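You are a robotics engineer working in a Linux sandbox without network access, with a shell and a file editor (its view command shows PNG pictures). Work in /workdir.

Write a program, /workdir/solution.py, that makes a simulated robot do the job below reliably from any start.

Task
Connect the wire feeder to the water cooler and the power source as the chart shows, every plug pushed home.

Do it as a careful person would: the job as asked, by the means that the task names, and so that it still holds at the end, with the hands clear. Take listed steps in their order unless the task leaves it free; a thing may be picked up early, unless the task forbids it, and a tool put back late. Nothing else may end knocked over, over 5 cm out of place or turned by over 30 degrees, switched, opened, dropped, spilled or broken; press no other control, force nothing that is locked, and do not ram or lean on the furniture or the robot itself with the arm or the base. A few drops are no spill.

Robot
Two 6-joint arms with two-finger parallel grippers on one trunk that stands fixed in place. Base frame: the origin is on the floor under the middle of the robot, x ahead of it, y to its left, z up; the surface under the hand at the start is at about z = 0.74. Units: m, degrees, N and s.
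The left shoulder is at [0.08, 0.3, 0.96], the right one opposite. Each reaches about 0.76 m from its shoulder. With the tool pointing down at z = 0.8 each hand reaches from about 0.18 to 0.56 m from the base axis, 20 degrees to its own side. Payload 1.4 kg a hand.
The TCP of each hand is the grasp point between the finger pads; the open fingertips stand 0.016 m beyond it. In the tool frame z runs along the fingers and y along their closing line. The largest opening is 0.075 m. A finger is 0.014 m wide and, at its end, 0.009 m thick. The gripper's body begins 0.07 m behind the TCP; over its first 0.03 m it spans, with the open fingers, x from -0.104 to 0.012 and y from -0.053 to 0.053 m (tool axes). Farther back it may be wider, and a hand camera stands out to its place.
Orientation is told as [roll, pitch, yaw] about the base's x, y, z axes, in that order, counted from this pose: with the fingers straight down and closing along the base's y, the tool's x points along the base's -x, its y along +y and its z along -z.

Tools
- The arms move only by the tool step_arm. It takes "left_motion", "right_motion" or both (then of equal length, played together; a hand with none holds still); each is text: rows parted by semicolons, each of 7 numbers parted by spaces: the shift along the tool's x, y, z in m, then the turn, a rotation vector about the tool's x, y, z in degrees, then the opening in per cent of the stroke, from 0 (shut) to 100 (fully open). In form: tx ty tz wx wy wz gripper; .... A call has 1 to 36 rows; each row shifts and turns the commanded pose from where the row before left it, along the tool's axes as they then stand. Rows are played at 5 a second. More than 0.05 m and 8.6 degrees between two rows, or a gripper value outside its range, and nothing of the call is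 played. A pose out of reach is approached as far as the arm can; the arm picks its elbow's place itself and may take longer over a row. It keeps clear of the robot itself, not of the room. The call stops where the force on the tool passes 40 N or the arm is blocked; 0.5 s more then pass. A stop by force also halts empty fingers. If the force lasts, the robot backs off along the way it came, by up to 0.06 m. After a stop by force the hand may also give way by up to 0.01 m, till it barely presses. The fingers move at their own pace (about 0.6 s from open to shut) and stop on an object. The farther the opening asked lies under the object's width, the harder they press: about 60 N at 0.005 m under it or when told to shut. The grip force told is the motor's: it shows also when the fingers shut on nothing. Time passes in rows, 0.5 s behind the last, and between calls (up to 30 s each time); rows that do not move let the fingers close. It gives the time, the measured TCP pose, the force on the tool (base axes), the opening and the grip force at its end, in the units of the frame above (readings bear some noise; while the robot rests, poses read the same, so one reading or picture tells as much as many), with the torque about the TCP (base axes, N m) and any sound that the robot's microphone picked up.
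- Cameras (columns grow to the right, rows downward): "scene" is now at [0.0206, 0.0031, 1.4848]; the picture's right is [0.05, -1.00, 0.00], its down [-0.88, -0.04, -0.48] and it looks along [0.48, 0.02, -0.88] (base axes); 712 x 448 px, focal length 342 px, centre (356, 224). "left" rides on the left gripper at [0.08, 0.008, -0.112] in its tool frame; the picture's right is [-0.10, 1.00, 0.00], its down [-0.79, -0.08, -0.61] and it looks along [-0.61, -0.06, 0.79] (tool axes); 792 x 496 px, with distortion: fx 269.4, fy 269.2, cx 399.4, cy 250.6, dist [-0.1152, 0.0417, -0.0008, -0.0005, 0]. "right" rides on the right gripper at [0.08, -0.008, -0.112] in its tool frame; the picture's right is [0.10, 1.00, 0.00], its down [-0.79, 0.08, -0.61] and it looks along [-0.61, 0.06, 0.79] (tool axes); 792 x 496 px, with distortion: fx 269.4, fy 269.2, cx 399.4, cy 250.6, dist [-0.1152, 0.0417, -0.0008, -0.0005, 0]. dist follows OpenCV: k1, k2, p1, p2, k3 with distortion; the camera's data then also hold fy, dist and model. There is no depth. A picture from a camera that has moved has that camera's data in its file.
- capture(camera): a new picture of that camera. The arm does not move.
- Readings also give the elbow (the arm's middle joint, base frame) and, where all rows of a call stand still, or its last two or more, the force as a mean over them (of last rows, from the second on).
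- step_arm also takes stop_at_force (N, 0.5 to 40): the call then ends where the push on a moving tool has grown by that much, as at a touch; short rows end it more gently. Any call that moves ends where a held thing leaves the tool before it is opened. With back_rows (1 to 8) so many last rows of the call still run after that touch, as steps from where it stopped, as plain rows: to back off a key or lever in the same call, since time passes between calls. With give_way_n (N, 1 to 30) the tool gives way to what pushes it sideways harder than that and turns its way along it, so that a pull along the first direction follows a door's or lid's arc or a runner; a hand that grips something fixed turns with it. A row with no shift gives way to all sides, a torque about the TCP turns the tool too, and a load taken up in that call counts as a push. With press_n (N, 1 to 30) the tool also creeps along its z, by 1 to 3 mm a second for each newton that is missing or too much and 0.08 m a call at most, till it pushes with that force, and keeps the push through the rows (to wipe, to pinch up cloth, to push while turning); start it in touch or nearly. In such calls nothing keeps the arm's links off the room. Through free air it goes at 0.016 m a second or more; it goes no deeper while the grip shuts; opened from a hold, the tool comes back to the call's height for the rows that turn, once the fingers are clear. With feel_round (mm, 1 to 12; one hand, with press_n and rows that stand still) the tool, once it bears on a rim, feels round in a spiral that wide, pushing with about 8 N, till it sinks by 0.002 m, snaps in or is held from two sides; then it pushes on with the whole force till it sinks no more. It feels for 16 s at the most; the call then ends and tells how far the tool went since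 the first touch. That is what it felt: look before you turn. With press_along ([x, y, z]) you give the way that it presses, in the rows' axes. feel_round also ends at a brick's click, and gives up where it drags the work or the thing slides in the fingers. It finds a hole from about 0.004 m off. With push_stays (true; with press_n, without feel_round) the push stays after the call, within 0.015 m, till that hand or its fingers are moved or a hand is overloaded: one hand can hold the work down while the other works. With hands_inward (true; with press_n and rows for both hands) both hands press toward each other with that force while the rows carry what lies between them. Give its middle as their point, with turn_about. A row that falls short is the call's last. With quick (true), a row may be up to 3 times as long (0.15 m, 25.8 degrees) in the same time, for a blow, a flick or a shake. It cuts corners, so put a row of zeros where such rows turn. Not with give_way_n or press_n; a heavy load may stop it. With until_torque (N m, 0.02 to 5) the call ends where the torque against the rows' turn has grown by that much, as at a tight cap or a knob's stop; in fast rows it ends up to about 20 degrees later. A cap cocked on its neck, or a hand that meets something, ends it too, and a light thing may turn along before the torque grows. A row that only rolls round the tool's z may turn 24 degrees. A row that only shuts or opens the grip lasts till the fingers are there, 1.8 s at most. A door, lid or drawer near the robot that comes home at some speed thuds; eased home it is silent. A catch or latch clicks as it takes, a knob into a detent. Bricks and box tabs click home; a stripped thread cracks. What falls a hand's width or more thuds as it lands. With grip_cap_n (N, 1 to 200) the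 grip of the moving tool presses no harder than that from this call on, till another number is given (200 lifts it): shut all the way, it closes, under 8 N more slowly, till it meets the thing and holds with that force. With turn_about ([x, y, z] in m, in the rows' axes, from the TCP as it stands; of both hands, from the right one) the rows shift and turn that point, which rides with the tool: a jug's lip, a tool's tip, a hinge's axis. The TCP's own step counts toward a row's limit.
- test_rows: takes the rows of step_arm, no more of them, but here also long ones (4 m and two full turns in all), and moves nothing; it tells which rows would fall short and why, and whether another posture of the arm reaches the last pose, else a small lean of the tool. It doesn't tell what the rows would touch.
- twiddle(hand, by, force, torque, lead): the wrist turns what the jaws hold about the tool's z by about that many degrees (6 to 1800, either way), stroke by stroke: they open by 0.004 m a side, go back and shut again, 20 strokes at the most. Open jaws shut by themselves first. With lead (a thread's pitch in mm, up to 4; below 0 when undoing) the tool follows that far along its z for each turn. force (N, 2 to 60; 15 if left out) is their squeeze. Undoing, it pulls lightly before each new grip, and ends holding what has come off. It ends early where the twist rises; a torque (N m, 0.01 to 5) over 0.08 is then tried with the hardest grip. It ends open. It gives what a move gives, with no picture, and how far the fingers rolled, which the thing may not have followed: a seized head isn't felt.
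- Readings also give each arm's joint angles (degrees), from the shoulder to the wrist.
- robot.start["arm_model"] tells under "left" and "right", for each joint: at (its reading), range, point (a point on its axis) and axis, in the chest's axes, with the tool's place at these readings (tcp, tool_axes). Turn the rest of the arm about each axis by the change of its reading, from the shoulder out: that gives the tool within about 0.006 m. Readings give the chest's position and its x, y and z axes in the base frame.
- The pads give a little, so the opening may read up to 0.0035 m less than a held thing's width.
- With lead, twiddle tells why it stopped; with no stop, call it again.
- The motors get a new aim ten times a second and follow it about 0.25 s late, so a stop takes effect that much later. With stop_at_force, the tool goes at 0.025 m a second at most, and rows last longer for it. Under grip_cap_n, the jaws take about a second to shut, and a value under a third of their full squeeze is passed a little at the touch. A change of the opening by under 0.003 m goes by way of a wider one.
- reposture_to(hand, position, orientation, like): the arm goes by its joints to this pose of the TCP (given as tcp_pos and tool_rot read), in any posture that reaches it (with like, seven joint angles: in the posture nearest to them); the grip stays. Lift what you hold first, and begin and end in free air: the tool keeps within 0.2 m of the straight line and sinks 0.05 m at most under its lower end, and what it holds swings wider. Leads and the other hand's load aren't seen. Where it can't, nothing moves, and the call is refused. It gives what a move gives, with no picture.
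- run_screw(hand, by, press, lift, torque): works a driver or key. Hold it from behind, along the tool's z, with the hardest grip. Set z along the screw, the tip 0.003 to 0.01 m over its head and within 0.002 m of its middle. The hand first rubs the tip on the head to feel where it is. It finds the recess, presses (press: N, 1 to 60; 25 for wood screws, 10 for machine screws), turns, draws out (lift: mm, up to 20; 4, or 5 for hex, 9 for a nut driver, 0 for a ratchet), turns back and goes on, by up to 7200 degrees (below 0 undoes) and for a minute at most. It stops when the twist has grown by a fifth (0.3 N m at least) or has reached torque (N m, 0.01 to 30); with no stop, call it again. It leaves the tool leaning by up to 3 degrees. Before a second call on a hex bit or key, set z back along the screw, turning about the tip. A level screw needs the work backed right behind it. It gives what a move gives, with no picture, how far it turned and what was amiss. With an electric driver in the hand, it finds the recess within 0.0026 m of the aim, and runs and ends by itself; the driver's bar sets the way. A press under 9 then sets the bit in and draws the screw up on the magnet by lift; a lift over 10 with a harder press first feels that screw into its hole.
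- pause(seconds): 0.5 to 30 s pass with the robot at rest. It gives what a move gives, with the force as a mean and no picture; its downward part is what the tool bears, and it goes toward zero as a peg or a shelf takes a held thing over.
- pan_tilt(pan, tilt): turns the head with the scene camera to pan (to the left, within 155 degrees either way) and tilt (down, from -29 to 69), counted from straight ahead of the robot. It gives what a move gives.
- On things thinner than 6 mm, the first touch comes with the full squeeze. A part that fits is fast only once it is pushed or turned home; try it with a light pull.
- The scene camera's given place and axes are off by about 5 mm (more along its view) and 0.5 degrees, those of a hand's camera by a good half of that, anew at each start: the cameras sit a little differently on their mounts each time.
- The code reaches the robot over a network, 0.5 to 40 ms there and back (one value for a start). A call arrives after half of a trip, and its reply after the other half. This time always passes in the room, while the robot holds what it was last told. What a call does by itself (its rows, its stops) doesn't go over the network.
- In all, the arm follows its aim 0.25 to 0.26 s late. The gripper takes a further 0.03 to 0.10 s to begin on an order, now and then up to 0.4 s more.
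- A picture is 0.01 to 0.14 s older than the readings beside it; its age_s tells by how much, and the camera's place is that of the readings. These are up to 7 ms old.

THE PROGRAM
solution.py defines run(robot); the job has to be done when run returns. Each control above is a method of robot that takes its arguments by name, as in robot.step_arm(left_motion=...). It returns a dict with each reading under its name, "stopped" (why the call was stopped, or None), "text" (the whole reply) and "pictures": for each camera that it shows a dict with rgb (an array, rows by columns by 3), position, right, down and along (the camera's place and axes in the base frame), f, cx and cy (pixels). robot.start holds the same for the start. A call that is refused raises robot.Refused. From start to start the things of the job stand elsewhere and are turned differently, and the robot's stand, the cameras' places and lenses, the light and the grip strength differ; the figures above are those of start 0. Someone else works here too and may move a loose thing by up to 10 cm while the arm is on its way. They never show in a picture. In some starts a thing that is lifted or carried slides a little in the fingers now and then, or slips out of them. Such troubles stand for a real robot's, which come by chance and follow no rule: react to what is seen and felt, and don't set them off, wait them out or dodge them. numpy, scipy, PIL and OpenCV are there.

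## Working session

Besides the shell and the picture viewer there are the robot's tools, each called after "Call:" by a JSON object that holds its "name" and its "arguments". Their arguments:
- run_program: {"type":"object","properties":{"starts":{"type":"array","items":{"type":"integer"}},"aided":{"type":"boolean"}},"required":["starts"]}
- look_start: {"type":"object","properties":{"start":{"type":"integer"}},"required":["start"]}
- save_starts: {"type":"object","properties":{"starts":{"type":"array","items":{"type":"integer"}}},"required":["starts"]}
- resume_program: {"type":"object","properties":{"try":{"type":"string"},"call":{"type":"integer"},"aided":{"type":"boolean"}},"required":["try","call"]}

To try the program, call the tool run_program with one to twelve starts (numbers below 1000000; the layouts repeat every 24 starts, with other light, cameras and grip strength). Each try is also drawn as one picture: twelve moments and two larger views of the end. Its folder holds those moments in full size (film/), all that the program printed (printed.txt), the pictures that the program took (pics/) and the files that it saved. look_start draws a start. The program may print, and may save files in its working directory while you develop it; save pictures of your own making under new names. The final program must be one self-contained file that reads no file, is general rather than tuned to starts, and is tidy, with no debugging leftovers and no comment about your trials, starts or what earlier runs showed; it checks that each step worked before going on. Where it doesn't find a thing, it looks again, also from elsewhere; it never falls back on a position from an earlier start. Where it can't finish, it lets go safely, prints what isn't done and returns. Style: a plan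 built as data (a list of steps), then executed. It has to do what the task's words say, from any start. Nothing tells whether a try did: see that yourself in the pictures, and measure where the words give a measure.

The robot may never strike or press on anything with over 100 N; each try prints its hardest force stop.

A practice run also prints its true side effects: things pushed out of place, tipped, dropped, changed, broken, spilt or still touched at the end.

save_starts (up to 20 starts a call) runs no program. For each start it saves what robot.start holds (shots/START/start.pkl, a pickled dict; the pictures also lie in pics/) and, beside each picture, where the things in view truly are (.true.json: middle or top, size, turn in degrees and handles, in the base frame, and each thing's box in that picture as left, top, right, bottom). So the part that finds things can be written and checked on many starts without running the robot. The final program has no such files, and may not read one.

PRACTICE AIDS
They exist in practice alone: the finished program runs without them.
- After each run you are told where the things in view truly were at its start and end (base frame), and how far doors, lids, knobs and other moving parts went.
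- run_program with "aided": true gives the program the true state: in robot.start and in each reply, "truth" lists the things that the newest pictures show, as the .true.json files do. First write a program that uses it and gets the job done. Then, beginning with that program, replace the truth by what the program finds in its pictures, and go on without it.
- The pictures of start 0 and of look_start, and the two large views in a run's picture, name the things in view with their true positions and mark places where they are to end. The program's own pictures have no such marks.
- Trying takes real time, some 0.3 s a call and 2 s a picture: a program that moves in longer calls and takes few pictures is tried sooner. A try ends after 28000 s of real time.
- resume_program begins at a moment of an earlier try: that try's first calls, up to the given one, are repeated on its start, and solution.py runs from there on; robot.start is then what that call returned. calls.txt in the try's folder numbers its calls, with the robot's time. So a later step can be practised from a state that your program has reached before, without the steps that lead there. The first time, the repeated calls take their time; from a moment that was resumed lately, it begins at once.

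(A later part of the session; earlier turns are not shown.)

```bash
cd /workdir; cat src/p4_leads.py src/p5_motion.py
```

```text
# ------------------------------------------------------------------------------ plugs and cables

SPINE_STEP = 0.012
PLUG_MATCH = 0.25


def parts_met(lead, plugs, origin, rays):
    """For each plug pose (at its tip, x ahead) and each ray, the part that it meets first, or -1."""
    start = apply(np.swapaxes(plugs.axes, -1, -2), origin - plugs.at).astype(np.float32)
    ox, oy, oz = start.T[..., None]
    dx, dy, dz = np.moveaxis((np.swapaxes(plugs.axes, -1, -2) @ rays.T).astype(np.float32), 1, 0)
    square = dy * dy + dz * dz
    closest = -(oy * dy + oz * dz) / square
    miss = (oy * dz - oz * dy) ** 2 / square
    nearest, met = np.full(dx.shape, np.inf, np.float32), np.full(dx.shape, -1)
    for index, (front, back, first, last, _) in enumerate(lead.parts):
        half = np.sqrt(np.maximum((((first + last) / 2 * MM) ** 2 - miss) / square, 0))
        a, b = (-front * MM - ox) / dx, (-back * MM - ox) / dx
        enter = np.maximum(closest - half, np.minimum(a, b))
        hit = (enter < np.minimum(closest + half, np.maximum(a, b))) & (enter < nearest)
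        nearest, met = np.where(hit, enter, nearest), np.where(hit, index, met)
    return met


def fit_plug(view, evidence, lead, pose_at, spread, firmness=0.0):
    """Fits a plug's shape, posed by pose_at(x), to the picture. Returns its pose and a match from -1 to 1."""
    guess = pose_at(np.zeros((1, len(spread))))[0]
    room = lead.radius + 2 * spread[1] + 0.002
    uv, _ = view.project(guess.points(grid((-lead.length - 0.016, 0.008), (-room, room), (-room, room))))
    near = np.zeros(view.robot.shape, np.uint8)
    fill_hull(near, uv)
    rows, columns = np.nonzero(near)
    if len(rows) < 20:
        return guess, 0.0
    pick = RANDOM.integers(len(rows), size=2500)
    uv = np.column_stack([columns[pick], rows[pick]]) + RANDOM.uniform(-0.5, 0.5, (len(pick), 2))
    rays = view.rays_at(uv)
    gains = np.array([sample(evidence[part[4]], uv) for part in lead.parts] + [np.zeros(len(uv))])
    area = max(1, (parts_met(lead, guess[None], view.pose.at, rays) >= 0).sum())

    def match(x):
        met = parts_met(lead, pose_at(x), view.pose.at, rays)
        return 2 * gains[met, np.arange(len(uv))].sum(1) / area

    best, _ = climb(lambda x: match(x) - firmness * np.square(x / spread).sum(1), np.zeros(len(spread)), spread,
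                    rounds=8, keep=5, brood=14)
    return pose_at(best[None])[0], float(match(best[None])[0])


def plug_probes(lead):
    """(behind the tip, to the side, toward the camera, weight) of test points on and round a plug, by look."""
    probes = {part[4]: [] for part in lead.parts}
    for front, back, first, last, look in lead.parts:
        radius, body = (first + last) / 2 * MM, first * MM > 0.9 * lead.radius and look == lead.look
        for behind in np.linspace(front + 3, back - 3, 4 if body else 2) * MM:
            probes[look].append((behind, 0, radius, 1 if body else 1.5))
            for way in (-1, 1):
                if body:
                    probes[look].append((behind, way * 0.65 * radius, 0.75 * radius, 1))
                    probes[look].append((behind, way * (radius + 0.004), 0, -0.5))
                elif look == lead.look or front == 0:
                    probes[lead.look].append((behind, way * (radius + 0.005), 0, -0.5))
    probes[lead.look].append((-0.006, 0, 0, -1))
    return {look: np.array(points) for look, points in probes.items()}


@dataclass
class Sighting:
    """One end of a lead: poses along it from the plug's tip backward, and which of them were seen."""
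    plug: Pose
    match: float
    spine: Pose
    behind: np.ndarray
    shown: np.ndarray
    bench: "Bench" = field(repr=False)

    @property
    def credit(self):
        """The match, less something where no cable shows right behind the plug."""
        return self.match - 0.3 * (1 - self.shown[self.behind > 0.085][:8].mean())


class Bench:
    """What one picture shows of the bench top."""

    def __init__(self, view, calibration, seated=()):
        self.view = view
        rays = view.rays(2)
        reach = (TABLE + 0.015 - view.pose.at[2]) / np.minimum(rays[..., 2], -1e-3)
        cooler = calibration.panel("cooler")
        zones = Box(cooler, (-0.40, -0.98, -0.1), (-0.02, WALL, 0.1)), Box(cooler, (-0.1, -0.76, -0.1), (0.16, WALL, 0.1))
        hidden = np.all([zone.distance(view.pose.at + rays * reach[..., None]) > 0 for zone in zones], 0)
        for box in calibration.boxes(seated):
            hidden |= box.hit_by(view.pose.at, rays) < reach
        self.hidden = (view.enlarged(hidden) | view.robot) > 0
        self.evidence = view.evidence(self.hidden, 0.5)
        self.found = {}

    def shows(self, look, points):
        """From -1 to 1: whether these points have that look; 0 where they cannot be seen."""
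        uv, inside = self.view.project(points)
        return 2 * sample(self.evidence[look], uv) * inside

    def spill(self, look, points):
        """From 0 to 1: whether that look, or one like it, goes on at these points beside a lead."""
        return sample(self.view.looks["neutral" if look in ("dark", "light") else look], self.view.project(points)[0])

    def spots(self, look, height, radius, count):
        """Places on the bench, the thickest patches of that look first."""
        rows, columns = np.nonzero(self.evidence[look] > 0.1)
        if len(rows) == 0:
            return np.zeros((0, 3))
        pick = RANDOM.permutation(len(rows))[:20000]
        rays = self.view.rays_at(np.column_stack([columns[pick], rows[pick]]))
        points = self.view.pose.at + rays * ((height - self.view.pose.at[2]) / np.minimum(rays[:, 2:], -1e-3))
        points = points[np.unique(np.rint(points / 0.005), axis=0, return_index=True)[1]]
        ring = spin(2, np.arange(8) * np.pi / 4)[..., 0]
        inner, outer = (self.shows(look, points[:, None] + k * radius * ring).mean(1) for k in (0.7, 3))
        return points[np.argsort(0.6 * outer - inner)[:count]]

    def plugs(self, lead):
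        """The plugs of this lead that lie in view, as (pose, match), the best first."""
        height, probes = TABLE + lead.radius, plug_probes(lead)
        middle = np.array([-next(part[0] + part[1] for part in lead.parts if part[4] == lead.look) / 2 * MM, 0, 0])

        def pose_at(x):
            return level(x[:, 0], x[:, 1], height, x[:, 2]) @ Pose(-middle, np.eye(3))

        def score(x):
            plugs = pose_at(x)
            aside = unit(np.cross(plugs.ahead, self.view.pose.at - plugs.at))
            frames = Pose(plugs.at, np.stack([-plugs.ahead, aside, np.cross(aside, plugs.ahead)], -1))
            return sum(self.shows(look, frames.points(at[:, :3])) @ at[:, 3] for look, at in probes.items())

        spots = self.spots(lead.look, height, lead.radius, 300)
        starts = np.array([(x, y, heading) for x, y, _ in spots for heading in np.arange(20) * np.pi / 10])
        marks = score(starts) if len(starts) else np.zeros(0)
        found = []
        while len(found) < 3 and (marks > 0).any():
            close = np.linalg.norm(starts[:, :2] - starts[np.argmax(marks), :2], axis=1) < 0.03
            x, _ = climb(score, starts[close], [0.003, 0.003, 6 * DEG], rounds=5)
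            marks[close | (np.linalg.norm(starts[:, :2] - x[:2], axis=1) < 0.03)] = -1
            plug, match = fit_plug(self.view, self.evidence, lead, lambda d: pose_at(x + d),
                                   np.array([0.002, 0.002, 3 * DEG]), 0.001)
            flanks = grid(-lead.length * np.array([0.1, 0.4, 0.7, 1]), np.array([-1, 1]) * (lead.radius + 0.01), [0])
            found.append((plug, match - self.spill(lead.look, plug.points(flanks)).mean()))
        found.sort(key=lambda plug: -plug[1])
        middles = [plug.points([middle])[0] for plug, _ in found]
        return [found[i] for i in range(len(found))
                if all(np.linalg.norm(middles[i] - better) > 0.035 for better in middles[:i])]

    def trace(self, lead, start, length):
        """Follows a cable along the x of the start pose. Returns poses along it and how well each shows."""
        height, side = TABLE + lead.cable_radius, lead.cable_radius + 0.007
        paths = np.array([[[start.at[0], start.at[1], start.heading, 0, 0]]])
        marks = np.zeros(1)
        bends = np.arange(-4, 5) * 5 * DEG
        for _ in range(round(length / SPINE_STEP)):
            parent, bend = np.repeat(np.arange(len(paths)), len(bends)), np.tile(bends, len(paths))
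            x, y, heading, last_bend, _ = paths[parent, -1].T
            heading = heading + bend
            step = level(x + SPINE_STEP * np.cos(heading), y + SPINE_STEP * np.sin(heading), height, heading)
            shown = self.shows(lead.look, step.points([(-0.006, 0, 0), (0, 0.002, 0), (0, -0.002, 0)])).mean(1)
            spill = self.spill(lead.look, step.points([(0, side, 0), (0, -side, 0)])).max(1)
            shown = np.where(shown > 0, shown * (1 - 0.9 * spill), np.maximum(shown, -0.5))
            marks = marks[parent] + shown - 2 * bend ** 2 - 2 * (bend - last_bend) ** 2
            paths = np.concatenate([paths[parent], np.column_stack([step.at[:, :2], heading, bend, shown])[:, None]], 1)
            order = np.argsort(-marks)
            cells = np.rint(paths[order, -1, :3] / [0.003, 0.003, 8 * DEG])
            keep = order[np.sort(np.unique(cells, axis=0, return_index=True)[1])[:120]]
            paths, marks = paths[keep], marks[keep]
        x, y, heading, _, shown = paths[0, 1:].T
        return level(x, y, height, heading), shown

    def sighting(self, lead, plug, match):
        """A plug in view with the cable behind it."""
        rear = plug @ level(-lead.length, 0, 0, np.pi)
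        cable, shown = self.trace(lead, rear, CABLE_LENGTH)
        on_plug = np.arange(lead.pin + 0.014, lead.length - 0.004, 0.008)
        spine = level(*np.vstack([plug.at - on_plug[:, None] * plug.ahead, cable.at]).T,
                      np.r_[np.full(len(on_plug), plug.heading), cable.heading + np.pi])
        behind = np.r_[on_plug, lead.length + SPINE_STEP * np.arange(1, len(shown) + 1)]
        return Sighting(plug, match, spine, behind, np.r_[np.ones(len(on_plug)), shown] > 0.3, self)

    def ends(self, lead):
        """The sightings of this lead's plugs, the most credible first."""
        if lead.look not in self.found:
            ends = [self.sighting(lead, plug, match) for plug, match in self.plugs(lead) if match > PLUG_MATCH]
            self.found[lead.look] = sorted((end for end in ends if end.credit > PLUG_MATCH - 0.1), key=lambda end: -end.credit)
        return list(self.found[lead.look])

    def covers(self, lead, end, behind):
        """Whether another lead lies across the cable, farther from the plug's tip than this. Black may be a shadow, and does not count."""
        traced = np.arange(len(end.shown)) < np.argmax(np.cumsum(end.shown - 0.4))
        points = end.spine.points(grid(np.arange(0, SPINE_STEP, 0.003), (0, -0.003, 0.003), [0])).reshape(len(traced), -1, 3, 3)
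        looks = {other.look for other in LEADS.values()} - {lead.look, "dark"}
        other_shows = np.max([self.shows(look, points[:, :, 0]) for look in looks], 0) > 0.7
        crossed = other_shows & (self.shows(lead.look, points).max(-1) < -0.7)
        return crossed[traced & (end.behind > max(behind, lead.length + 0.01))].sum() > 1

    def lost_ends(self, lead):
        """Where a cable in view passes out of sight, each taken as an end with its plug just beyond."""
        spots = self.spots(lead.look, TABLE + lead.cable_radius, lead.cable_radius, 300)
        if len(spots) < 10:
            return []
        index, heading = grid(np.arange(len(spots)), np.arange(18) * np.pi / 18).T
        seeds = level(*spots[index.astype(int)].T, heading)
        shown = self.shows(lead.look, seeds.points(grid(np.arange(-0.03, 0.031, 0.006), (-0.011, 0, 0.011), [0])))
        seed = seeds[np.argmax(shown.reshape(len(index), -1, 3).mean(1) @ [-0.5, 1, -0.5])]
        ends = []
        for way in (0, np.pi):
            cable, shown = self.trace(lead, seed @ level(0, 0, 0, way), CABLE_LENGTH)
            last = np.argmax(np.cumsum(shown - 0.15))
            end = self.sighting(lead, cable[last] @ level(lead.length + 0.01, 0, 0, 0), 0.0)
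            end.shown &= end.behind > lead.length
            if end.shown.sum() > 6:
                ends.append(end)
        return ends

    def plug_near(self, lead, plug):
        """The plug that lies about where it is expected, and its match."""
        middle = level(lead.length / 2, 0, 0, 0)
        return fit_plug(self.view, self.evidence, lead, lambda x: plug @ middle.inverse() @ level(x[:, 0], x[:, 1], 0, x[:, 2]) @ middle,
                        np.array([0.006, 0.006, 4 * DEG]), 0.01)

    def cable_near(self, lead, pose):
        """The stretch of cable that lies nearest to where it is expected, and how well it shows."""
        along = np.linspace(-0.025, 0.025, 9)

        def pose_at(x):
            return pose @ level(0, x[:, 0], 0, x[:, 1])

        def score(x):
            stretch = pose_at(x)
            on = self.shows(lead.look, stretch.points(grid(along, np.array([-0.7, 0, 0.7]) * lead.cable_radius, [0])))
            beside = self.spill(lead.look, stretch.points(grid(along, np.array([-2, 2]) * lead.cable_radius, [0])))
            return on.mean(1) - beside.mean(1) - 4 * np.abs(x[:, 0])

        x, shown = climb(score, grid(np.arange(-0.03, 0.031, 0.002), np.arange(-24, 25, 8) * DEG), [0.001, 3 * DEG], 4)
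        return pose_at(x[None])[0], shown

    def clutter(self, lead, poses, places):
        """From 0 to 1: how much of other leads lies at these places (ahead, aside) about the poses."""
        points = poses.points(np.concatenate([places, np.zeros_like(places[..., :1])], -1))
        points[..., 2] = TABLE + 0.006
        looks = {other.look for other in LEADS.values()} - {lead.look}
        return np.minimum(3 * np.max([self.shows(look, points) for look in looks], 0).clip(0).mean(-1), 1)


# ------------------------------------------------------------------------------ moving the arms

PARKED = np.array([0, -15, 78, 62, 90, 0]) * DEG
JOINT_LEVER = np.array([0.4, 0.45, 0.35, 0.25, 0.2, 0.12])
ROW_SHIFT, ROW_TURN = 0.048, 8.4 * DEG
FINGER_COUNT = 2 * len(FINGER_BALLS)


class Setback(Exception):
    """Something did not work out; the step can be tried again."""


def other(side):
    return "left" if side == "right" else "right"


def rows_needed(start, end):
    cosine = (np.sum(start.axes * end.axes, (-2, -1)) - 1) / 2
    return np.maximum(np.linalg.norm(end.at - start.at, axis=-1) / ROW_SHIFT,
                      np.arccos(np.clip(cosine, -1, 1)) / ROW_TURN)


class Body:
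    """The robot's readings and commands. Its poses are as the arms read them, not calibrated."""

    def __init__(self, robot):
        self.robot = robot
        self.popped = False
        self.note(robot.start)
        self.aim = dict(self.read)
        self.grip = {side: STROKE for side in SIDES}

    def note(self, reply):
        self.read, self.opening, self.force = {}, {}, {}
        for side in SIDES:
            turned = Rotation.from_euler("xyz", reply[side + "_tool_rot"], degrees=True).as_matrix()
            self.read[side] = Pose(np.array(reply[side + "_tcp_pos"], float), turned @ np.diag([-1.0, 1, -1]))
            self.opening[side] = float(reply[side + "_opening"])
            self.force[side] = np.array(reply[side + "_contact_force"], float)
        self.heard = " ".join(line for line in reply["text"].splitlines() if line.startswith("heard"))
        self.popped |= "pop" in self.heard

    def play(self, paths, pace=1.0, rest=0, **options):
        """Takes the commanded poses, in step, along straight lines through the paths, then rests for some rows."""
        rows = {side: [] for side in paths}
        for poses in zip(*paths.values()):
            count = int(max(rows_needed(self.aim[side], pose) for side, pose in zip(paths, poses)) / pace) + 1
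            for side, pose in zip(paths, poses):
                line = self.aim[side].toward(pose, np.linspace(0, 1, count + 1))
                steps = line[:-1].inverse() @ line[1:]
                rows[side] += list(np.column_stack([steps.at, turn_vector(steps.axes) / DEG]))
                self.aim[side] = pose
        texts = {side: [" ".join(f"{value:.5f}" for value in (*row, min(100 * self.grip[side] / STROKE, 100)))
                        for row in rows[side] + [np.zeros(6)] * rest] for side in paths}
        for first in range(0, max(map(len, texts.values())), 36):
            try:
                reply = self.robot.step_arm(**{side + "_motion": ";".join(texts[side][first:first + 36]) for side in paths}, **options)
                self.note(reply)
                trouble = reply["stopped"]
            except self.robot.Refused as refusal:
                trouble = f"refused: {refusal}"
            if trouble:
                self.aim.update({side: self.read[side] for side in paths})
                raise Setback(f"a move was {trouble}")

    def move(self, paths, **options):
        """Like play, but counted from where the tools have got to, which takes out their lag."""
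        self.aim.update({side: self.read[side] for side in paths})
        self.play(paths, **options)

    def set_grip(self, side, opening):
        self.grip[side] = opening
        self.play({side: []}, rest=2)


def gap_between(balls, far_balls):
    """How much farther apart two arms are than they have to be."""
    (centres, radii), (far_centres, far_radii) = balls, far_balls
    apart = np.linalg.norm(centres[..., ::2, None, :] - far_centres[..., None, ::2, :], axis=-1)
    return (apart - radii[::2, None] - far_radii[::2]).min((-2, -1)) - 0.03


def socket_outlet(calibration, colour, machine):
    """Where the cable leaves a plug that sits in this socket."""
    lead = LEADS[colour]
    return calibration.socket(machine, colour) @ level(lead.pin - lead.length, 0, 0, np.pi)


def hanging_loop(first, last):
    """Points along the drooping cable between two outlets."""
    t = np.linspace(0, 1, 24)[:, None]
    arm = 0.75 * (CABLE_LENGTH - 0.7 * np.linalg.norm(first.at - last.at))
    bulge = 3 * t * (1 - t) * arm * ((1 - t) * first.ahead + t * last.ahead)
    return first.at + t * t * (3 - 2 * t) * (last.at - first.at) + bulge - 0.05 * (4 * t * (1 - t)) ** 1.5 * UP


class Room:
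    """What one arm has to keep clear of: firm things, the other arm's balls, and the leads that hang from their sockets."""

    def __init__(self, side, calibration, seated, far_balls=None):
        self.side, self.calibration, self.far_balls = side, calibration, far_balls
        self.firm = [*calibration.boxes(seated), *TRUNK, *SHOULDERS,
                     Box(calibration.panel("cooler"), (-0.5, WALL + 0.02, -1), (1, 1, 1))]
        outlets = [[socket_outlet(calibration, *end) for end in seated if end[0] == colour] for colour in LEADS]
        self.loops = np.vstack([-UP] + [hanging_loop(ends[0], ends[-1]) for ends in outlets if ends])

    def leeway(self, q):
        """How far the joints are from their limits, counted as a gap."""
        read = self.calibration.read_joints(self.side, q)
        return 0.15 * np.minimum(read - JOINT_RANGE[:, 0], JOINT_RANGE[:, 1] - read).min(-1) - overstretched(q)

    def reaches(self, tools):
        return self.leeway(self.calibration.joints(self.side, tools)) > 0.002

    def least_turn(self, angles, tools_at):
        """For many tool poses that depend on an angle: the smallest that lets the arm reach at ease, and its merit."""
        angles = np.array(angles) * DEG
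        leeway = np.array([self.leeway(self.calibration.joints(self.side, tools_at(angle))) for angle in angles])
        merit = np.where(leeway > 0.002, np.minimum(leeway - 0.014, 0), -1) - 0.012 * np.abs(angles)[:, None]
        return angles[merit.argmax(0)], merit.max(0)

    def clearance(self, q, opening):
        """The least gap between the arm and anything firm."""
        centres, radii = self.calibration.balls(self.side, q, opening)
        gap = np.min([box.distance(centres) for box in self.firm], 0)
        gap[..., -len(WRIST_BALLS) - 9:] -= 0.006
        gap[..., -2:] += 0.05
        over_bench = centres[..., 2] - TABLE + 0.03 * (np.arange(len(radii)) < FINGER_COUNT)
        least = np.minimum((np.minimum(gap, over_bench) - radii).min(-1), self.leeway(q))
        return least if self.far_balls is None else np.minimum(least, gap_between((centres, radii), self.far_balls))

    def clearance_at(self, tools, opening):
        return self.clearance(self.calibration.joints(self.side, tools), opening)

    def across_to_loops(self, spines, alongs):
        """The least distance, seen from above, between the hanging leads and some points along each spine."""
        return distances(spines.points(grid(alongs, [0], [0]))[..., :2], self.loops[:, :2]).min((-2, -1))

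    def gap_to_loops(self, tools, balls):
        """The least gap between the hanging leads and some balls (x, y, z, radius) that ride on the tool."""
        return (distances(tools.points(balls[:, :3]), self.loops).min(-1) - balls[:, 3]).min(-1) - 0.012


@dataclass
class Mover:
    """An arm about to move. Its load is some points, in the tool's frame, on a lead that it carries: the first on the cable."""
    room: Room
    opening: float
    load: np.ndarray


class Router:
    """Finds clear ways for one arm or for both. Joint angles have one row for each mover.

    Where two movers carry a lead, or one does and its other end is tied to a place, the ends stay within the tether's length.
    """

    def __init__(self, movers, ties, tether):
        self.movers, self.ties, self.tether = movers, ties, tether
        self.calibration = movers[0].room.calibration
        self.sides = [mover.room.side for mover in movers]

    def tools(self, q):
        return [self.calibration.tool(side, q[..., i, :]) for i, side in enumerate(self.sides)]

    def joints(self, tools):
        return np.stack([self.calibration.joints(side, tool) for side, tool in zip(self.sides, tools)], -2)

    def gaps(self, q):
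        """Columns of gaps that must stay open, followed by each mover's gap to the lying and hanging leads."""
        firm, soft, ties = [], [], list(self.ties)
        for i, (mover, tool) in enumerate(zip(self.movers, self.tools(q))):
            firm.append(mover.room.clearance(q[:, i], mover.opening))
            balls = np.vstack([hand_balls(mover.opening), np.column_stack([mover.load, np.full(len(mover.load), 0.02)])])
            low = (tool.points(balls[:, :3])[..., 2] - balls[:, 3]).min(1) - TABLE - 0.025
            soft.append(np.minimum(mover.room.gap_to_loops(tool, balls), low) + 0.01)
            if len(mover.load):
                carried = tool.points(mover.load)
                firm.append(np.min([carried[..., 2] - TABLE] + [box.distance(carried) - 0.008 for box in mover.room.firm], 0)[:, 1:].min(1))
                ties.append(carried[:, 0])
        if len(self.movers) == 2:
            firm.append(gap_between(*(self.calibration.balls(side, q[:, i], 0.03) for i, side in enumerate(self.sides))))
        if len(ties) == 2:
            firm.append(self.tether - np.linalg.norm(ties[0] - ties[1], axis=-1))
        return np.stack(firm + soft, -1)

    def climb_out(self, q):
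        """The joint angles straight above these, for each mover as far up as is clear and is needed."""
        count, heights = len(self.movers), []
        for i in range(count):
            lifts = 0.01 * np.arange(15)[:, None] * (np.arange(count) == i)
            gap = self.gaps(self.joints([tool.moved(lift[:, None] * UP) for tool, lift in zip(self.tools(q), lifts.T)]))
            fine = (gap >= np.minimum(gap[0] - 0.003, 0.012))[:, :-count].all(1) & np.r_[True, gap[:-1, i - count] < 0.02]
            heights.append(0.01 * max(np.argmin(np.r_[fine, False]) - 1, 0))
        return self.joints([tool.moved(height * UP) for tool, height in zip(self.tools(q), heights)])

    def straight(self, start, goal, shares):
        """Joint angles along the way on which the tools go straight."""
        return self.joints([a.toward(b, shares) for a, b in zip(self.tools(start), self.tools(goal))])

    def rows_between(self, start, goal):
        rows = max(rows_needed(a, b) for a, b in zip(self.tools(start), self.tools(goal)))
        return self.straight(start, goal, np.linspace(0, 1, int(np.ceil(rows / 0.9 - 0.001)) + 1))[1:]

    def route(self, start, goal):
        """Joint angles, a row apart, along a clear way that rises out of the leads and sinks among them upright."""
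        rise, descent = self.climb_out(start), self.climb_out(goal)
        for margin, mind_leads in ((0.02, True), (0.012, True), (0.012, False), (0.005, False)):
            detour = self.detour(rise, descent, margin, mind_leads)
            if detour is not None:
                corners = [start, rise, *detour, descent, goal]
                return np.vstack([self.rows_between(a, b) for a, b in zip(corners[:-1], corners[1:])])
        raise Setback("there is no clear way")

    def vias(self, start, goal):
        """Random joint angles round the way that is straight in the joints, and round the one that is straight in the room."""
        shares = RANDOM.uniform(size=200)
        vias = RANDOM.permutation(np.vstack([start + shares[:, None, None] * (goal - start), self.straight(start, goal, shares)]))
        vias += RANDOM.uniform(0, 0.7, (400, 1, 1)) ** 3 * (PARKED - vias) * [0, 1, 1, 1, 0, 0]
        return vias + RANDOM.uniform(0, 0.25, (400, 1, 1)) ** 2 * RANDOM.normal(size=vias.shape) / JOINT_LEVER

    def detour(self, start, goal, margin, mind_leads):
        """Corners between two sets of joint angles that keep the gaps open by a margin, except near the ends; or None."""
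        def distance(a, b):
            return np.linalg.norm((a - b) * JOINT_LEVER, axis=-1).max(-1)

        ends = np.array([start, goal])
        at_ends = self.gaps(ends)

        def clear(q):
            wanted = np.minimum((at_ends + 0.1 * distance(q[:, None], ends)[..., None]).min(1) - 0.003, margin)
            wanted[:, -len(self.movers):] -= 0.007 if mind_leads else 1
            return (self.gaps(q) >= wanted).all(1)

        def passable(a, b):
            line = self.straight(a, b, np.linspace(0, 1, int(distance(a, b) / 0.015) + 3))
            return (np.abs(np.diff(line, axis=0)) < 20 * DEG).all() and clear(line).all()

        for lift in (0, 0.03, 0.06, 0.09):
            over_start, over_goal = self.joints([tool.moved(lift * UP) for tool in self.tools(ends)])
            if passable(over_start, over_goal) and passable(start, over_start) and passable(over_goal, goal):
                return [over_start, over_goal]
        vias = self.vias(start, goal)
        nodes = np.vstack([ends, vias[clear(vias)][:40]])
        cost = distance(nodes[:, None], nodes) ** 1.2 + 0.02
        checked = set()
        for _ in range(80):
            onward = dijkstra(cost, indices=1, return_predecessors=True)[1]
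            if onward[0] < 0:
                break
            chain = [0]
            while chain[-1] != 1:
                chain.append(onward[chain[-1]])
            for a, b in set(zip(chain[:-1], chain[1:])) - checked:
                if not passable(nodes[a], nodes[b]):
                    cost[a, b] = cost[b, a] = np.inf
                    break
                checked.add((a, b))
            else:
                return nodes[chain[1:-1]]
        return None
```

```bash
cd /workdir; cat src/p1_model.py; cat dev/harness.py; cat dev/x5.py
```

```text
"""Connect the wire feeder to the water cooler and the power source as the chart shows.

The job is a list of steps (see make_plan), one for each plug. Lengths are in metres and angles in
radians. The arms' readings are some degrees off, so every picture of the machines' front panels
also refines a calibration, and all planning is done in the calibrated frame.
"""
from contextlib import suppress
from dataclasses import dataclass, field, replace

import cv2
import numpy as np
from scipy.sparse.csgraph import dijkstra
from scipy.spatial.transform import Rotation

MM = 1e-3
DEG = np.pi / 180
UP = np.array([0.0, 0.0, 1.0])

# ------------------------------------------------------------------------------ the things

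TABLE = 0.74
SOCKET_ROW = TABLE + 0.055
WALL = 0.32  # from the middle of the cooler to the bench's left end

# The chart: each lead joins two sockets, which are ringed in its colour.
CHART = {
    "blue": (("feeder", "IN"), ("cooler", "OUT")),
    "red": (("feeder", "OUT"), ("cooler", "IN")),
    "green": (("feeder", "GAS"), ("power", "GAS")),
    "grey": (("feeder", "CTRL"), ("power", "CTRL")),
    "black": (("feeder", "PLUS"), ("power", "PLUS")),
}


@dataclass
class Design:
    """A machine. Places on its front panel are in mm: to the right of its middle, and above its
    lower row of sockets."""
    width: float
    depth: float
    top: float
    paint: str
    sockets: dict
    screws: tuple
    band: tuple
    prints: tuple = ()
    knobs: tuple = ()


MACHINES = {
    "cooler": Design(0.17, 0.24, 0.94, "blue", {"blue": (-40, 0), "red": (40, 0)},
                     screws=(72, -33, 99.5), band=(-78, 78, 111, 137),
                     prints=tuple((-56, 56, v - 2.3, v + 2.3) for v in (56, 65, 74.2, 83.3, 92.3))),
    "feeder": Design(0.29, 0.27, 0.94, "",
                     {"blue": (-110, 0), "red": (-55, 60), "green": (0, 0), "grey": (55, 60),
                      "black": (110, 0)},
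                     screws=(131, -33, 99), band=(-136.5, 136.5, 110, 136.5)),
    "power": Design(0.20, 0.30, 0.96, "red", {"green": (-62, 0), "grey": (0, 60), "black": (62, 0)},
                    screws=(86, -33, 118), band=(-92, 92, 127.7, 155),
                    prints=((-75.6, -31.4, 95.3, 116.4),), knobs=((56, 103),)),
}
RING_RADIUS = 19.3 * MM


@dataclass
class Lead:
    """A lead and how its plugs are held. The parts of a plug run from its tip backward, each as
    (start, end, radius at the start, radius at the end, look) in mm; the last is the cable."""
    parts: tuple
    radius: float
    pin: float
    hold_at: float
    lean: float

    @property
    def length(self):
        return self.parts[-1][0] * MM

    @property
    def cable_radius(self):
        return self.parts[-1][2] * MM

    @property
    def look(self):
        return self.parts[-1][4]


def hose(colour):
    return Lead(((0, 14, 3.5, 3.5, "brass"), (14, 23, 8.3, 8.3, "brass"), (23, 56, 9, 9, colour),
                 (56, 68, 4.5, 4.5, colour)), 9 * MM, 14 * MM, 53 * MM, 47 * DEG)


LEADS = {
    "blue": hose("blue"),
    "red": hose("red"),
    "green": hose("green"),
    "grey": Lead(((0, 14, 8.5, 8.5, "neutral"), (14, 46, 11.7, 11.7, "light"), (46, 62, 8.5, 6, "dark"),
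                  (62, 74, 4.5, 4.5, "light")), 12 * MM, 14 * MM, 50 * MM, 48.5 * DEG),
    "black": Lead(((0, 20, 6, 6, "brass"), (20, 64, 12.5, 12.5, "dark"), (64, 82, 9.7, 6.5, "dark"),
                   (82, 94, 5, 5, "dark")), 13 * MM, 20 * MM, 62 * MM, 46 * DEG),
}
CABLE_LENGTH = 0.444
STIFF_END = 0.04  # so much of a cable goes straight on from where it is held

# ------------------------------------------------------------------------------ geometry


def unit(v):
    return v / np.linalg.norm(v, axis=-1, keepdims=True)


def spin(axis, angle):
    """Rotation matrices about one coordinate axis."""
    angle = np.asarray(angle, float)
    i, j = (axis + 1) % 3, (axis + 2) % 3
    m = np.zeros(angle.shape + (3, 3))
    m[..., axis, axis] = 1
    m[..., i, i] = m[..., j, j] = np.cos(angle)
    m[..., j, i] = np.sin(angle)
    m[..., i, j] = -np.sin(angle)
    return m


def turn(vector):
    return Rotation.from_rotvec(vector).as_matrix()


def turn_vector(matrix):
    return Rotation.from_matrix(matrix).as_rotvec()


def apply(axes, v):
    return (axes @ np.asarray(v, float)[..., None])[..., 0]


def grid(*ranges):
    """All combinations of the given values, one to a row."""
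    return np.stack(np.meshgrid(*ranges, indexing="ij"), -1).reshape(-1, len(ranges))


@dataclass
class Pose:
    """A place and three axes (the matrix's columns), or an array of them."""
    at: np.ndarray
    axes: np.ndarray

    def __post_init__(self):
        if self.at.shape != self.axes.shape[:-1]:
            shape = np.broadcast_shapes(self.at.shape, self.axes.shape[:-1])
            self.at, self.axes = np.broadcast_to(self.at, shape), np.broadcast_to(self.axes, shape + (3,))

    def __matmul__(self, other):
        return Pose(self.at + apply(self.axes, other.at), self.axes @ other.axes)

    def __getitem__(self, index):
        return Pose(self.at[index], self.axes[index])

    def inverse(self):
        back = np.swapaxes(self.axes, -1, -2)
        return Pose(-apply(back, self.at), back)

    def points(self, local):
        return self.at[..., None, :] + np.asarray(local, float) @ np.swapaxes(self.axes, -1, -2)

    def moved(self, shift):
        return Pose(self.at + shift, self.axes)

    def nudged(self, twist):
        """Shifted and turned by six numbers in its own axes."""
        return self @ Pose(np.asarray(twist, float)[..., :3], turn(np.asarray(twist, float)[..., 3:]))

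    def toward(self, other, share):
        share = np.asarray(share, float)[..., None]
        return Pose(self.at + share * (other.at - self.at),
                    self.axes @ turn(share * turn_vector(self.axes.T @ other.axes)))

    @property
    def ahead(self):
        return self.axes[..., 0]

    @property
    def heading(self):
        return np.arctan2(self.axes[..., 1, 0], self.axes[..., 0, 0])


def distances(points, others):
    """From each point to each of the others."""
    squares = np.square(points).sum(-1)[..., None] + np.square(others).sum(-1) - 2 * points @ others.T
    return np.sqrt(squares.clip(0))


def level(x, y, z, heading):
    x, y, z, heading = np.broadcast_arrays(x, y, z, heading)
    return Pose(np.stack([x, y, z], -1).astype(float), spin(2, heading))


def on_panel(places):
    """Panel places (mm) in the panel's frame, whose x points into the machine."""
    places = np.asarray(places, float) * MM
    return np.stack([0 * places[..., 0], -places[..., 0], places[..., 1]], -1)


def tool_axes(heading, lean, roll=0.0):
    """Fingers down, leaning toward the heading and rolled about it; the jaws close across it."""
    return spin(2, heading) @ spin(0, roll) @ spin(1, np.pi - np.asarray(lean, float))


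@dataclass
class Box:
    pose: Pose
    low: tuple
    high: tuple

    def distance(self, points):
        middle, half = np.add(self.high, self.low) / 2, np.subtract(self.high, self.low) / 2
        out = np.abs((points - self.pose.at) @ self.pose.axes - middle) - half
        return np.linalg.norm(np.maximum(out, 0), axis=-1) + np.minimum(out.max(-1), 0)

    def hit_by(self, origin, rays):
        """How far each ray goes before it enters the box (infinite if it misses)."""
        origin = (origin - self.pose.at) @ self.pose.axes
        rays = rays @ self.pose.axes + 1e-9
        a, b = (self.low - origin) / rays, (self.high - origin) / rays
        enter, leave = np.minimum(a, b).max(-1), np.maximum(a, b).min(-1)
        return np.where((enter < leave) & (enter > 0), enter, np.inf)


# ------------------------------------------------------------------------------ the robot

SIDES = {"left": 1, "right": -1}
STROKE = 0.075
UPPER_ARM, FOREARM, FOREARM_BEND, WRIST_LINK = 0.26405, 0.25224, 13.76 * DEG, 0.0741
WRIST_TO_TCP = np.array([0.0441, 0.0, 0.1662])
JOINT_RANGE = np.array([[-140, 140], [-88, 118], [21, 175], [-88, 88], [2, 178], [-118, 118]]) * DEG
JOINT_STIFFNESS = np.array([400, 400, 400, 20, 20, 20])
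BASE = level(0, 0, 0, 0)
TRUNK = (Box(BASE, (-0.09, -0.44, 0.805), (0.16, 0.44, 0.862)),
         Box(BASE, (-0.12, -0.12, 0.0), (0.10, 0.12, 0.81)),
         Box(BASE, (-0.12, -0.05, 0.86), (0.03, 0.05, 1.40)))
SHOULDERS = tuple(Box(level(0.06, 0.3 * way, 0.86, 0), (-0.05, -0.05, 0), (0.06, 0.05, 0.1)) for way in (-1, 1))

# Balls (x, y, z, radius in mm, tool frame) that fill one finger, from its pad, and the gripper.
FINGER_BALLS = MM * np.array([
    (0, 4, 11, 7), (-2, 7, -10, 9), (-22, 6, -10, 8), (-4, 12, -36, 12), (-28, 12, -36, 12),
    (-50, 8, -34, 9), (-1, 17, -56, 9), (-45, 17, -56, 9), (-70, 8, -47, 8), (-93, 5, -56, 8),
    (-93, 18, -56, 8)])
GRIPPER_BALLS = MM * np.array(
    [(x, y, -74, 11) for x in (-6, -35, -64, -92) for y in (-43, -15, 15, 43)]
    + [(-88, 0, -92, 16), (-44, 0, -105, 30), (-44, 0, -140, 30), (-44, 0, -175, 30),
       (20, 0, -118, 8), (50, 0, -118, 8), (85, 0, -118, 16)])
WRIST_BALLS = MM * np.array(
    [(x, 22 * np.cos(a), 22 * np.sin(a), 16) for x in (-60, -88) for a in np.arange(6) * np.pi / 3]
    + [(-45, 0, -40, 22), (0, -15, -74, 36), (0, 15, -74, 36)])


def skeleton(side, q):
    """The shoulder, the forearm's frame at the elbow, the wrist's frame and the tool."""
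    q1, q2, q3, q4, q5, q6 = np.moveaxis(np.asarray(q, float), -1, 0)
    plane = spin(2, -q1)
    shoulder = np.array([0.06, 0.3 * SIDES[side], 0.96]) + 0.02 * plane[..., 0]
    elbow = Pose(shoulder + UPPER_ARM * (plane @ spin(1, q2))[..., 2], plane @ spin(1, q2 + q3))
    wrist_axes = plane @ spin(1, q2 + q3 + q4)
    wrist = Pose(elbow.at + FOREARM * (plane @ spin(1, q2 + q3 - FOREARM_BEND))[..., 2]
                 + WRIST_LINK * wrist_axes[..., 2], wrist_axes)
    axes = wrist_axes @ spin(0, np.pi / 2 - q5) @ spin(2, -q6)
    return shoulder, elbow, wrist, Pose(wrist.at + axes @ WRIST_TO_TCP, axes)


def forward(side, q):
    return skeleton(side, q)[-1]


def backward(side, tool):
    """The joint angles for a tool pose, elbow up. Where it is too far away, the elbow is stretched beyond its range."""
    wrist = tool.at - tool.axes @ WRIST_TO_TCP - [0.06, 0.3 * SIDES[side], 0.96]
    azimuth = np.arctan2(wrist[..., 1], wrist[..., 0])
    m = spin(2, -azimuth) @ tool.axes
    pitch = np.arctan2(m[..., 0, 2], m[..., 2, 2]) % (2 * np.pi)
    out = np.hypot(wrist[..., 0], wrist[..., 1]) - 0.02 - WRIST_LINK * np.sin(pitch)
    up = wrist[..., 2] - WRIST_LINK * np.cos(pitch)
    bend = np.arccos(np.clip((out ** 2 + up ** 2 - UPPER_ARM ** 2 - FOREARM ** 2) / (2 * UPPER_ARM * FOREARM), -1, 1))
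    q2 = np.arctan2(out, up) - np.arctan2(FOREARM * np.sin(bend), UPPER_ARM + FOREARM * np.cos(bend))
    q3 = bend + FOREARM_BEND
    return np.stack([-azimuth, q2, q3, pitch - q2 - q3, np.pi / 2 + np.arcsin(np.clip(m[..., 1, 2], -1, 1)),
                     -np.arctan2(m[..., 1, 0], m[..., 1, 1])], -1)


def overstretched(q):
    return q[..., 2] < FOREARM_BEND + 1e-6


def hand_balls(opening):
    finger = FINGER_BALLS + [0, opening / 2, 0, 0]
    return np.vstack([finger, finger * [1, -1, 1, 1], GRIPPER_BALLS])


def arm_balls(side, q, opening):
    """Centres and radii of balls that fill an arm: the hand's first, the upper arm's last."""
    shoulder, elbow, wrist, tool = skeleton(side, q)
    hand = hand_balls(opening)
    forearm = [(-0.06, 0, z) for z in (0.2, 0.15, 0.1, 0.05)] + [(-0.02, 0, 0)]
    upper = shoulder[..., None, :] + np.array([[0.8], [0.6], [0.4], [0.2]]) * (elbow.at - shoulder)[..., None, :]
    centres = [tool.points(hand[:, :3]), wrist.points(WRIST_BALLS[:, :3]), elbow.points(forearm), upper]
    radii = [hand[:, 3], WRIST_BALLS[:, 3], [0.035, 0.035, 0.038, 0.055, 0.068], [0.04] * 4]
    return np.concatenate(centres, -2), np.concatenate(radii)


"""dev harness: logs calls, snapshots the job; solution.py sets options and calls run"""
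import sys,pickle,time,copy,functools,traceback,io,builtins
sys.path.insert(0,'/workdir/dev')
import sol; from sol import *
np.set_printoptions(precision=4,suppress=True,linewidth=200)
class Proxy:
    def __init__(s,robot,n=0):
        s.r=robot; s.start=robot.start; s.Refused=robot.Refused; s.n=n; s.log=[]; s.last=robot.start; s.truth=robot.start.get('truth')
    def __getattr__(s,name):
        if name.startswith('__'): raise AttributeError(name)
        def call(**kw):
            r=getattr(s.r,name)(**kw); s.n+=1
            if 'time_s' in r: s.last=r
            if 'truth' in r and name=='capture': s.truth=r['truth']
            s.log.append((s.n,name,kw,{k:v for k,v in r.items() if k!='pictures'}))
            for l in r['text'].split('\n'):
                if l and not l.startswith(('left_','right_','time_s','chest','head','truth','left joints','right joints','picture','stops so')) and name!='capture': say('   |',l[:120])
            return r
        return call
P=None; LOG=[None]; FAIL=[]
def say(*a):
    if LOG[0] is None: LOG[0]=open('log.txt','w')
    print(f'[{P.n} {P.last["time_s"]:.0f}s]',*a,file=LOG[0],flush=True)
def told(*a): say('!!',*a); FAIL.append(a)
class Pk(pickle.Pickler):
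    def persistent_id(s,o):
        if o is P: return 'robot'
        if isinstance(o,(Bench,View)): return 'none'
class Un(pickle.Unpickler):
    def persistent_load(s,i): return P if i=='robot' else None
def snap(job,tag,extra=None):
    with open(f'snap_{P.n:03d}_{tag}.pkl','wb') as f: Pk(f).dump((job,extra))
def load(f): return Un(open(f,'rb')).load()
def wrap(cls,name,before=None,after=None):
    f=getattr(cls,name)
    def g(self,*a,**k):
        if before: before(self,*a,**k)
        r=f(self,*a,**k)
        if after: after(self,r,*a,**k)
        return r
    setattr(cls,name,g)
def tplug(colour,near):
    c=[t for t in (P.truth or []) if t['name']==colour+' plug' and 'centre' in t]
    return min(c,key=lambda t:np.linalg.norm(np.array(t['centre'])-near)) if c else None
def cmp(colour,plug):
    c=plug.at-plug.ahead*LEADS[colour].length/2; t=tplug(colour,c)
    return '' if t is None else "T(%.0f %.1f %.1f)"%tuple((np.array(t['centre'])-c)@plug.axes*1e3)+f" tilt {t['tilt']}"
def fr(p):
    q=JOB[0].calibration.panel('feeder').inverse()@p; return f'{-q.at[0]*100:.0f}/{q.at[1]*100:+.0f}@{q.heading/DEG:.0f}'
def hs(h): return f"{h.side[0].upper()}{'!' if h.ready else '~'}{h.machine[0] if h.machine else '*'+h.colour} {fr(h.spine)} s{h.behind*1e3:.0f}{' flip' if h.flip else ''} l{h.lean/DEG:.0f} r{h.roll/DEG:.0f} m{h.merit*1e3:.0f} match {h.sighting.match:.2f}"
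def ts(side,tool):
    j=JOB[0]; p=tool@j.holds[side].in_hand; return f'{side[0].upper()} {fr(p)} h{(p.at[2]-TABLE)*100:.0f}'+(f' dip{-np.arcsin(p.ahead[2])/DEG:.0f}' if abs(p.ahead[2])>0.1 else '')+(f' r{np.arctan2(p.axes[2,1],p.axes[2,2])/DEG:.0f}' if abs(p.axes[2,1])>0.1 else '')
VERB=[0]
def hooks():
    sol.print=told
    wrap(Job,'choose_hold',after=lambda j,h,*a:h or say('nohold')); wrap(Job,'pick_up',before=lambda j,h:say('hold',hs(h),cmp(h.colour,h.sighting.plug)))
    wrap(Job,'aim_again',after=lambda j,h,h0:(AIM.__setitem__(0,h),say('aimed' if h is not h0 else 'BLIND',np.round((h0.spine.inverse()@h.spine).at[:2]*1e3,1),f'{(h.spine.heading-h0.spine.heading)/DEG:.1f}',cmp(h.colour,h.spine@level(h.behind,0,0,0)) if h.ready else '')))
    def grip(b,r,side,o):
        if o==0:
            j=JOB[0]; h=AIM[0]; t=h.tools_at(h.spine)[0]; e=t.inverse()@j.tool(side); say('shut',b.opening[side],'F',b.force[side],'tool err',np.round((j.tool(side).at-t.at)@h.spine.axes*1e3,1),np.round(turn_vector(e.axes)/DEG,1))
    wrap(Body,'set_grip',after=grip)
    def lk(j,v,cam,*a,**k):
        if cam!='scene':
            d=j.drift[cam]; t=j.calibration.true_tool(cam,j.body.read[cam])
            if VERB[0]>1 or not v.anchored: say('look',cam,v.anchored,'drift',np.round(((d@t).at-t.at)*1e3,1),np.round(turn_vector(d.axes)/DEG,2),np.round(j.calibration.state[Calibration.SLOTS[cam]][:6]/DEG,1))
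        elif not v.anchored: say('look scene',v.anchored)
        snap(j,'look',(cam,v.pose))
    wrap(Job,'look',after=lk)
    def ph(p):
        j=p.job; side,mouth,held=p.side,p.mouth,p.plug; h=j.holds[side]; snap(j,'push',(side,h.lead,mouth,held)); PUSH[:]=[side,mouth,held]; say('push',side[0].upper()+h.machine[0],'roll',round(np.arcsin(mouth.axes[2,1])/DEG),'held',np.round((nominal_plug(h.lead).inverse()@held).at*1e3,1),cmp(h.colour,j.tool(side)@held))
    def done(*a):
        if TIPS: say('   tips',''.join(TIPS))
        PUSH.clear(); TIPS.clear()
    wrap(Push,'run',before=ph,after=done); wrap(Push,'find_rim',after=lambda p,r:TIPS.append(' rim %.1f'%(r*1e3))); wrap(Push,'drive',before=lambda p,r:TIPS.append(' [%.1f %.1f %.1f:'%((p.tip[0]-r)*1e3,*p.tip[1:]*1e3)),after=lambda p,d,r:TIPS.append(' =%.1f]'%(d*1e3)))
    def pl(b,r,paths,*a,**k):
        if PUSH and TIPS and TIPS[-1][-1] in ':)':
            side=PUSH[0]; TIPS.append('(%.1f %.1f %.1f %.0fN)'%(*((JOB[0].tool(side)@PUSH[2]).at-PUSH[1].at)@spin(2,PUSH[1].heading)*1e3,-b.force[side]@PUSH[1].ahead))
    wrap(Body,'play',after=pl)
    wrap(Job,'free_hands',before=done)
    def go(j,goals,**k):
        if set(goals)&set(j.holds): say('carry',' '.join(ts(s,t) for s,t in goals.items()))
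    wrap(Job,'go',before=go)
    wrap(Job,'put_down',before=lambda j,h:say('down',h.side[0].upper()))
    wrap(Job,'draw_out',before=lambda j,h:say('hoist' if j.draws else 'draw',h.side[0].upper()))
    wrap(Job,'get_bearings',after=lambda j,r:say('arms',j.arms,'mounted',j.mounted))
    def cn(j,colour):
        if sum(c==colour for c,_ in j.seated)<2: say('==',colour,f'real {time.time()-T0:.0f}')
    def ch(j,colour):
        snap(j,'step',colour)
        if time.time()-T0>LIMIT[0]: raise TimeoutError
    wrap(Job,'next_move',before=ch)
    def att(j,action,*a):
        def g(*a):
            try: action(*a)
            except ValueError: traceback.print_exc(file=LOG[0]); raise
        return oatt(j,g,*a)
    oatt=Job.attempt; Job.attempt=att
    wrap(Job,'connect',before=cn); wrap(Job,'lay_out',before=cn)
    wrap(Job,'__init__',after=lambda j,*a:JOB.__setitem__(0,j))
AIM=[None]
JOB=[None];TIPS=[];PUSH=[];T0=time.time();LIMIT=[1e9]
def start(robot,resume=None,verbose=0):
    global P
    VERB[0]=verbose; hooks()
    P=Proxy(robot,int(resume.split('snap_')[1].split('_')[0]) if resume else 0)
    if resume: JOB[0],extra=load(resume); return JOB[0],extra
    return None,None
def judge(job):
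    P.capture(camera='scene'); out=[]
    for colour,lead in LEADS.items():
        for m,_ in CHART[colour]:
            s=job.calibration.socket(m,colour); c=s.at+s.ahead*(lead.pin-lead.length/2); t=tplug(colour,c)
            e=None if t is None else (np.array(t['centre'])-c)@s.axes*1e3
            ok=e is not None and np.abs(e).max()<5; say('end',colour,m,(colour,m) in job.seated,None if e is None else e.round(1))
            if not ok or (colour,m) not in job.seated: out.append(colour+'/'+m[0])
    return out
def run(robot,verbose=1,limit=1200):
    LIMIT[0]=limit; start(robot,None,verbose)
    try: sol.run(P)
    except TimeoutError: print('TIMEOUT')
    except Exception: traceback.print_exc(file=LOG[0]); print(traceback.format_exc()[-400:])
    finally:
        miss=judge(JOB[0]) if P.truth else '?'; print('seated',len(JOB[0].seated),'missing',miss,'setbacks',len(FAIL),f'real {time.time()-T0:.0f} cpu {time.process_time():.0f}'); finish()
def finish(): pickle.dump(P.log,open('log.pkl','wb'))
"""experiment: hoisting leads from under riders"""
import sys,os,re; sys.path.insert(0,'/workdir/dev')
import harness as H; from sol import *
TODO={3:['black','blue'],4:['green'],5:['green'],6:['green'],10:['black','grey','green'],11:['green'],16:['grey'],22:['green']}
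H.snap=lambda *a:None
def run(robot):
    try: run1(robot)
    except Exception:
        import traceback; print(traceback.format_exc()[-300:])
def run1(robot):
    n=int(re.search(r'start(\d+)',os.getcwd())[1]); H.start(robot,None,1); P=H.P; job=Job(P); job.get_bearings(); F=job.calibration.front.inverse()
    def where(tag):
        r=P.capture(camera='scene'); out=[]
        for c in LEADS:
            out.append(c[:4]+' '+' '.join(f"{-p[0]*100:.0f}/{p[1]*100:+.0f}"+(f" h{(p[2]+0.055)*100:.0f} t{t}" if p[2]>-0.03 or p[2]<-0.06 else '') for p,t in sorted([(F.points([t['centre']])[0],t['tilt']) for t in r['truth'] if t['name']==c+' plug' and 'centre' in t],key=lambda p:-p[0][1])))
        H.say('@',tag,' | '.join(out))
    go=job.go
    def go2(goals,pace=1.0):
        go(goals,pace=pace)
        if pace<1: where('at')
    job.go=go2
    for colour in TODO[n%24]:
        H.say('==',colour); where('before'); job.tried,job.draws,job.drawing=[],0,True
        for _ in range(3):
            if not job.holds: job.attempt(job.take_end,colour,list(job.ends_to_hold(colour))[0])
        if not job.holds: continue
        h=list(job.holds.values())[0]
        if n<24: job.attempt(job.draw_out,h)
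        job.draws=1
        if job.holds: job.attempt(job.draw_out,h)
        job.lay_all_down(); where('after')
    H.finish()
```

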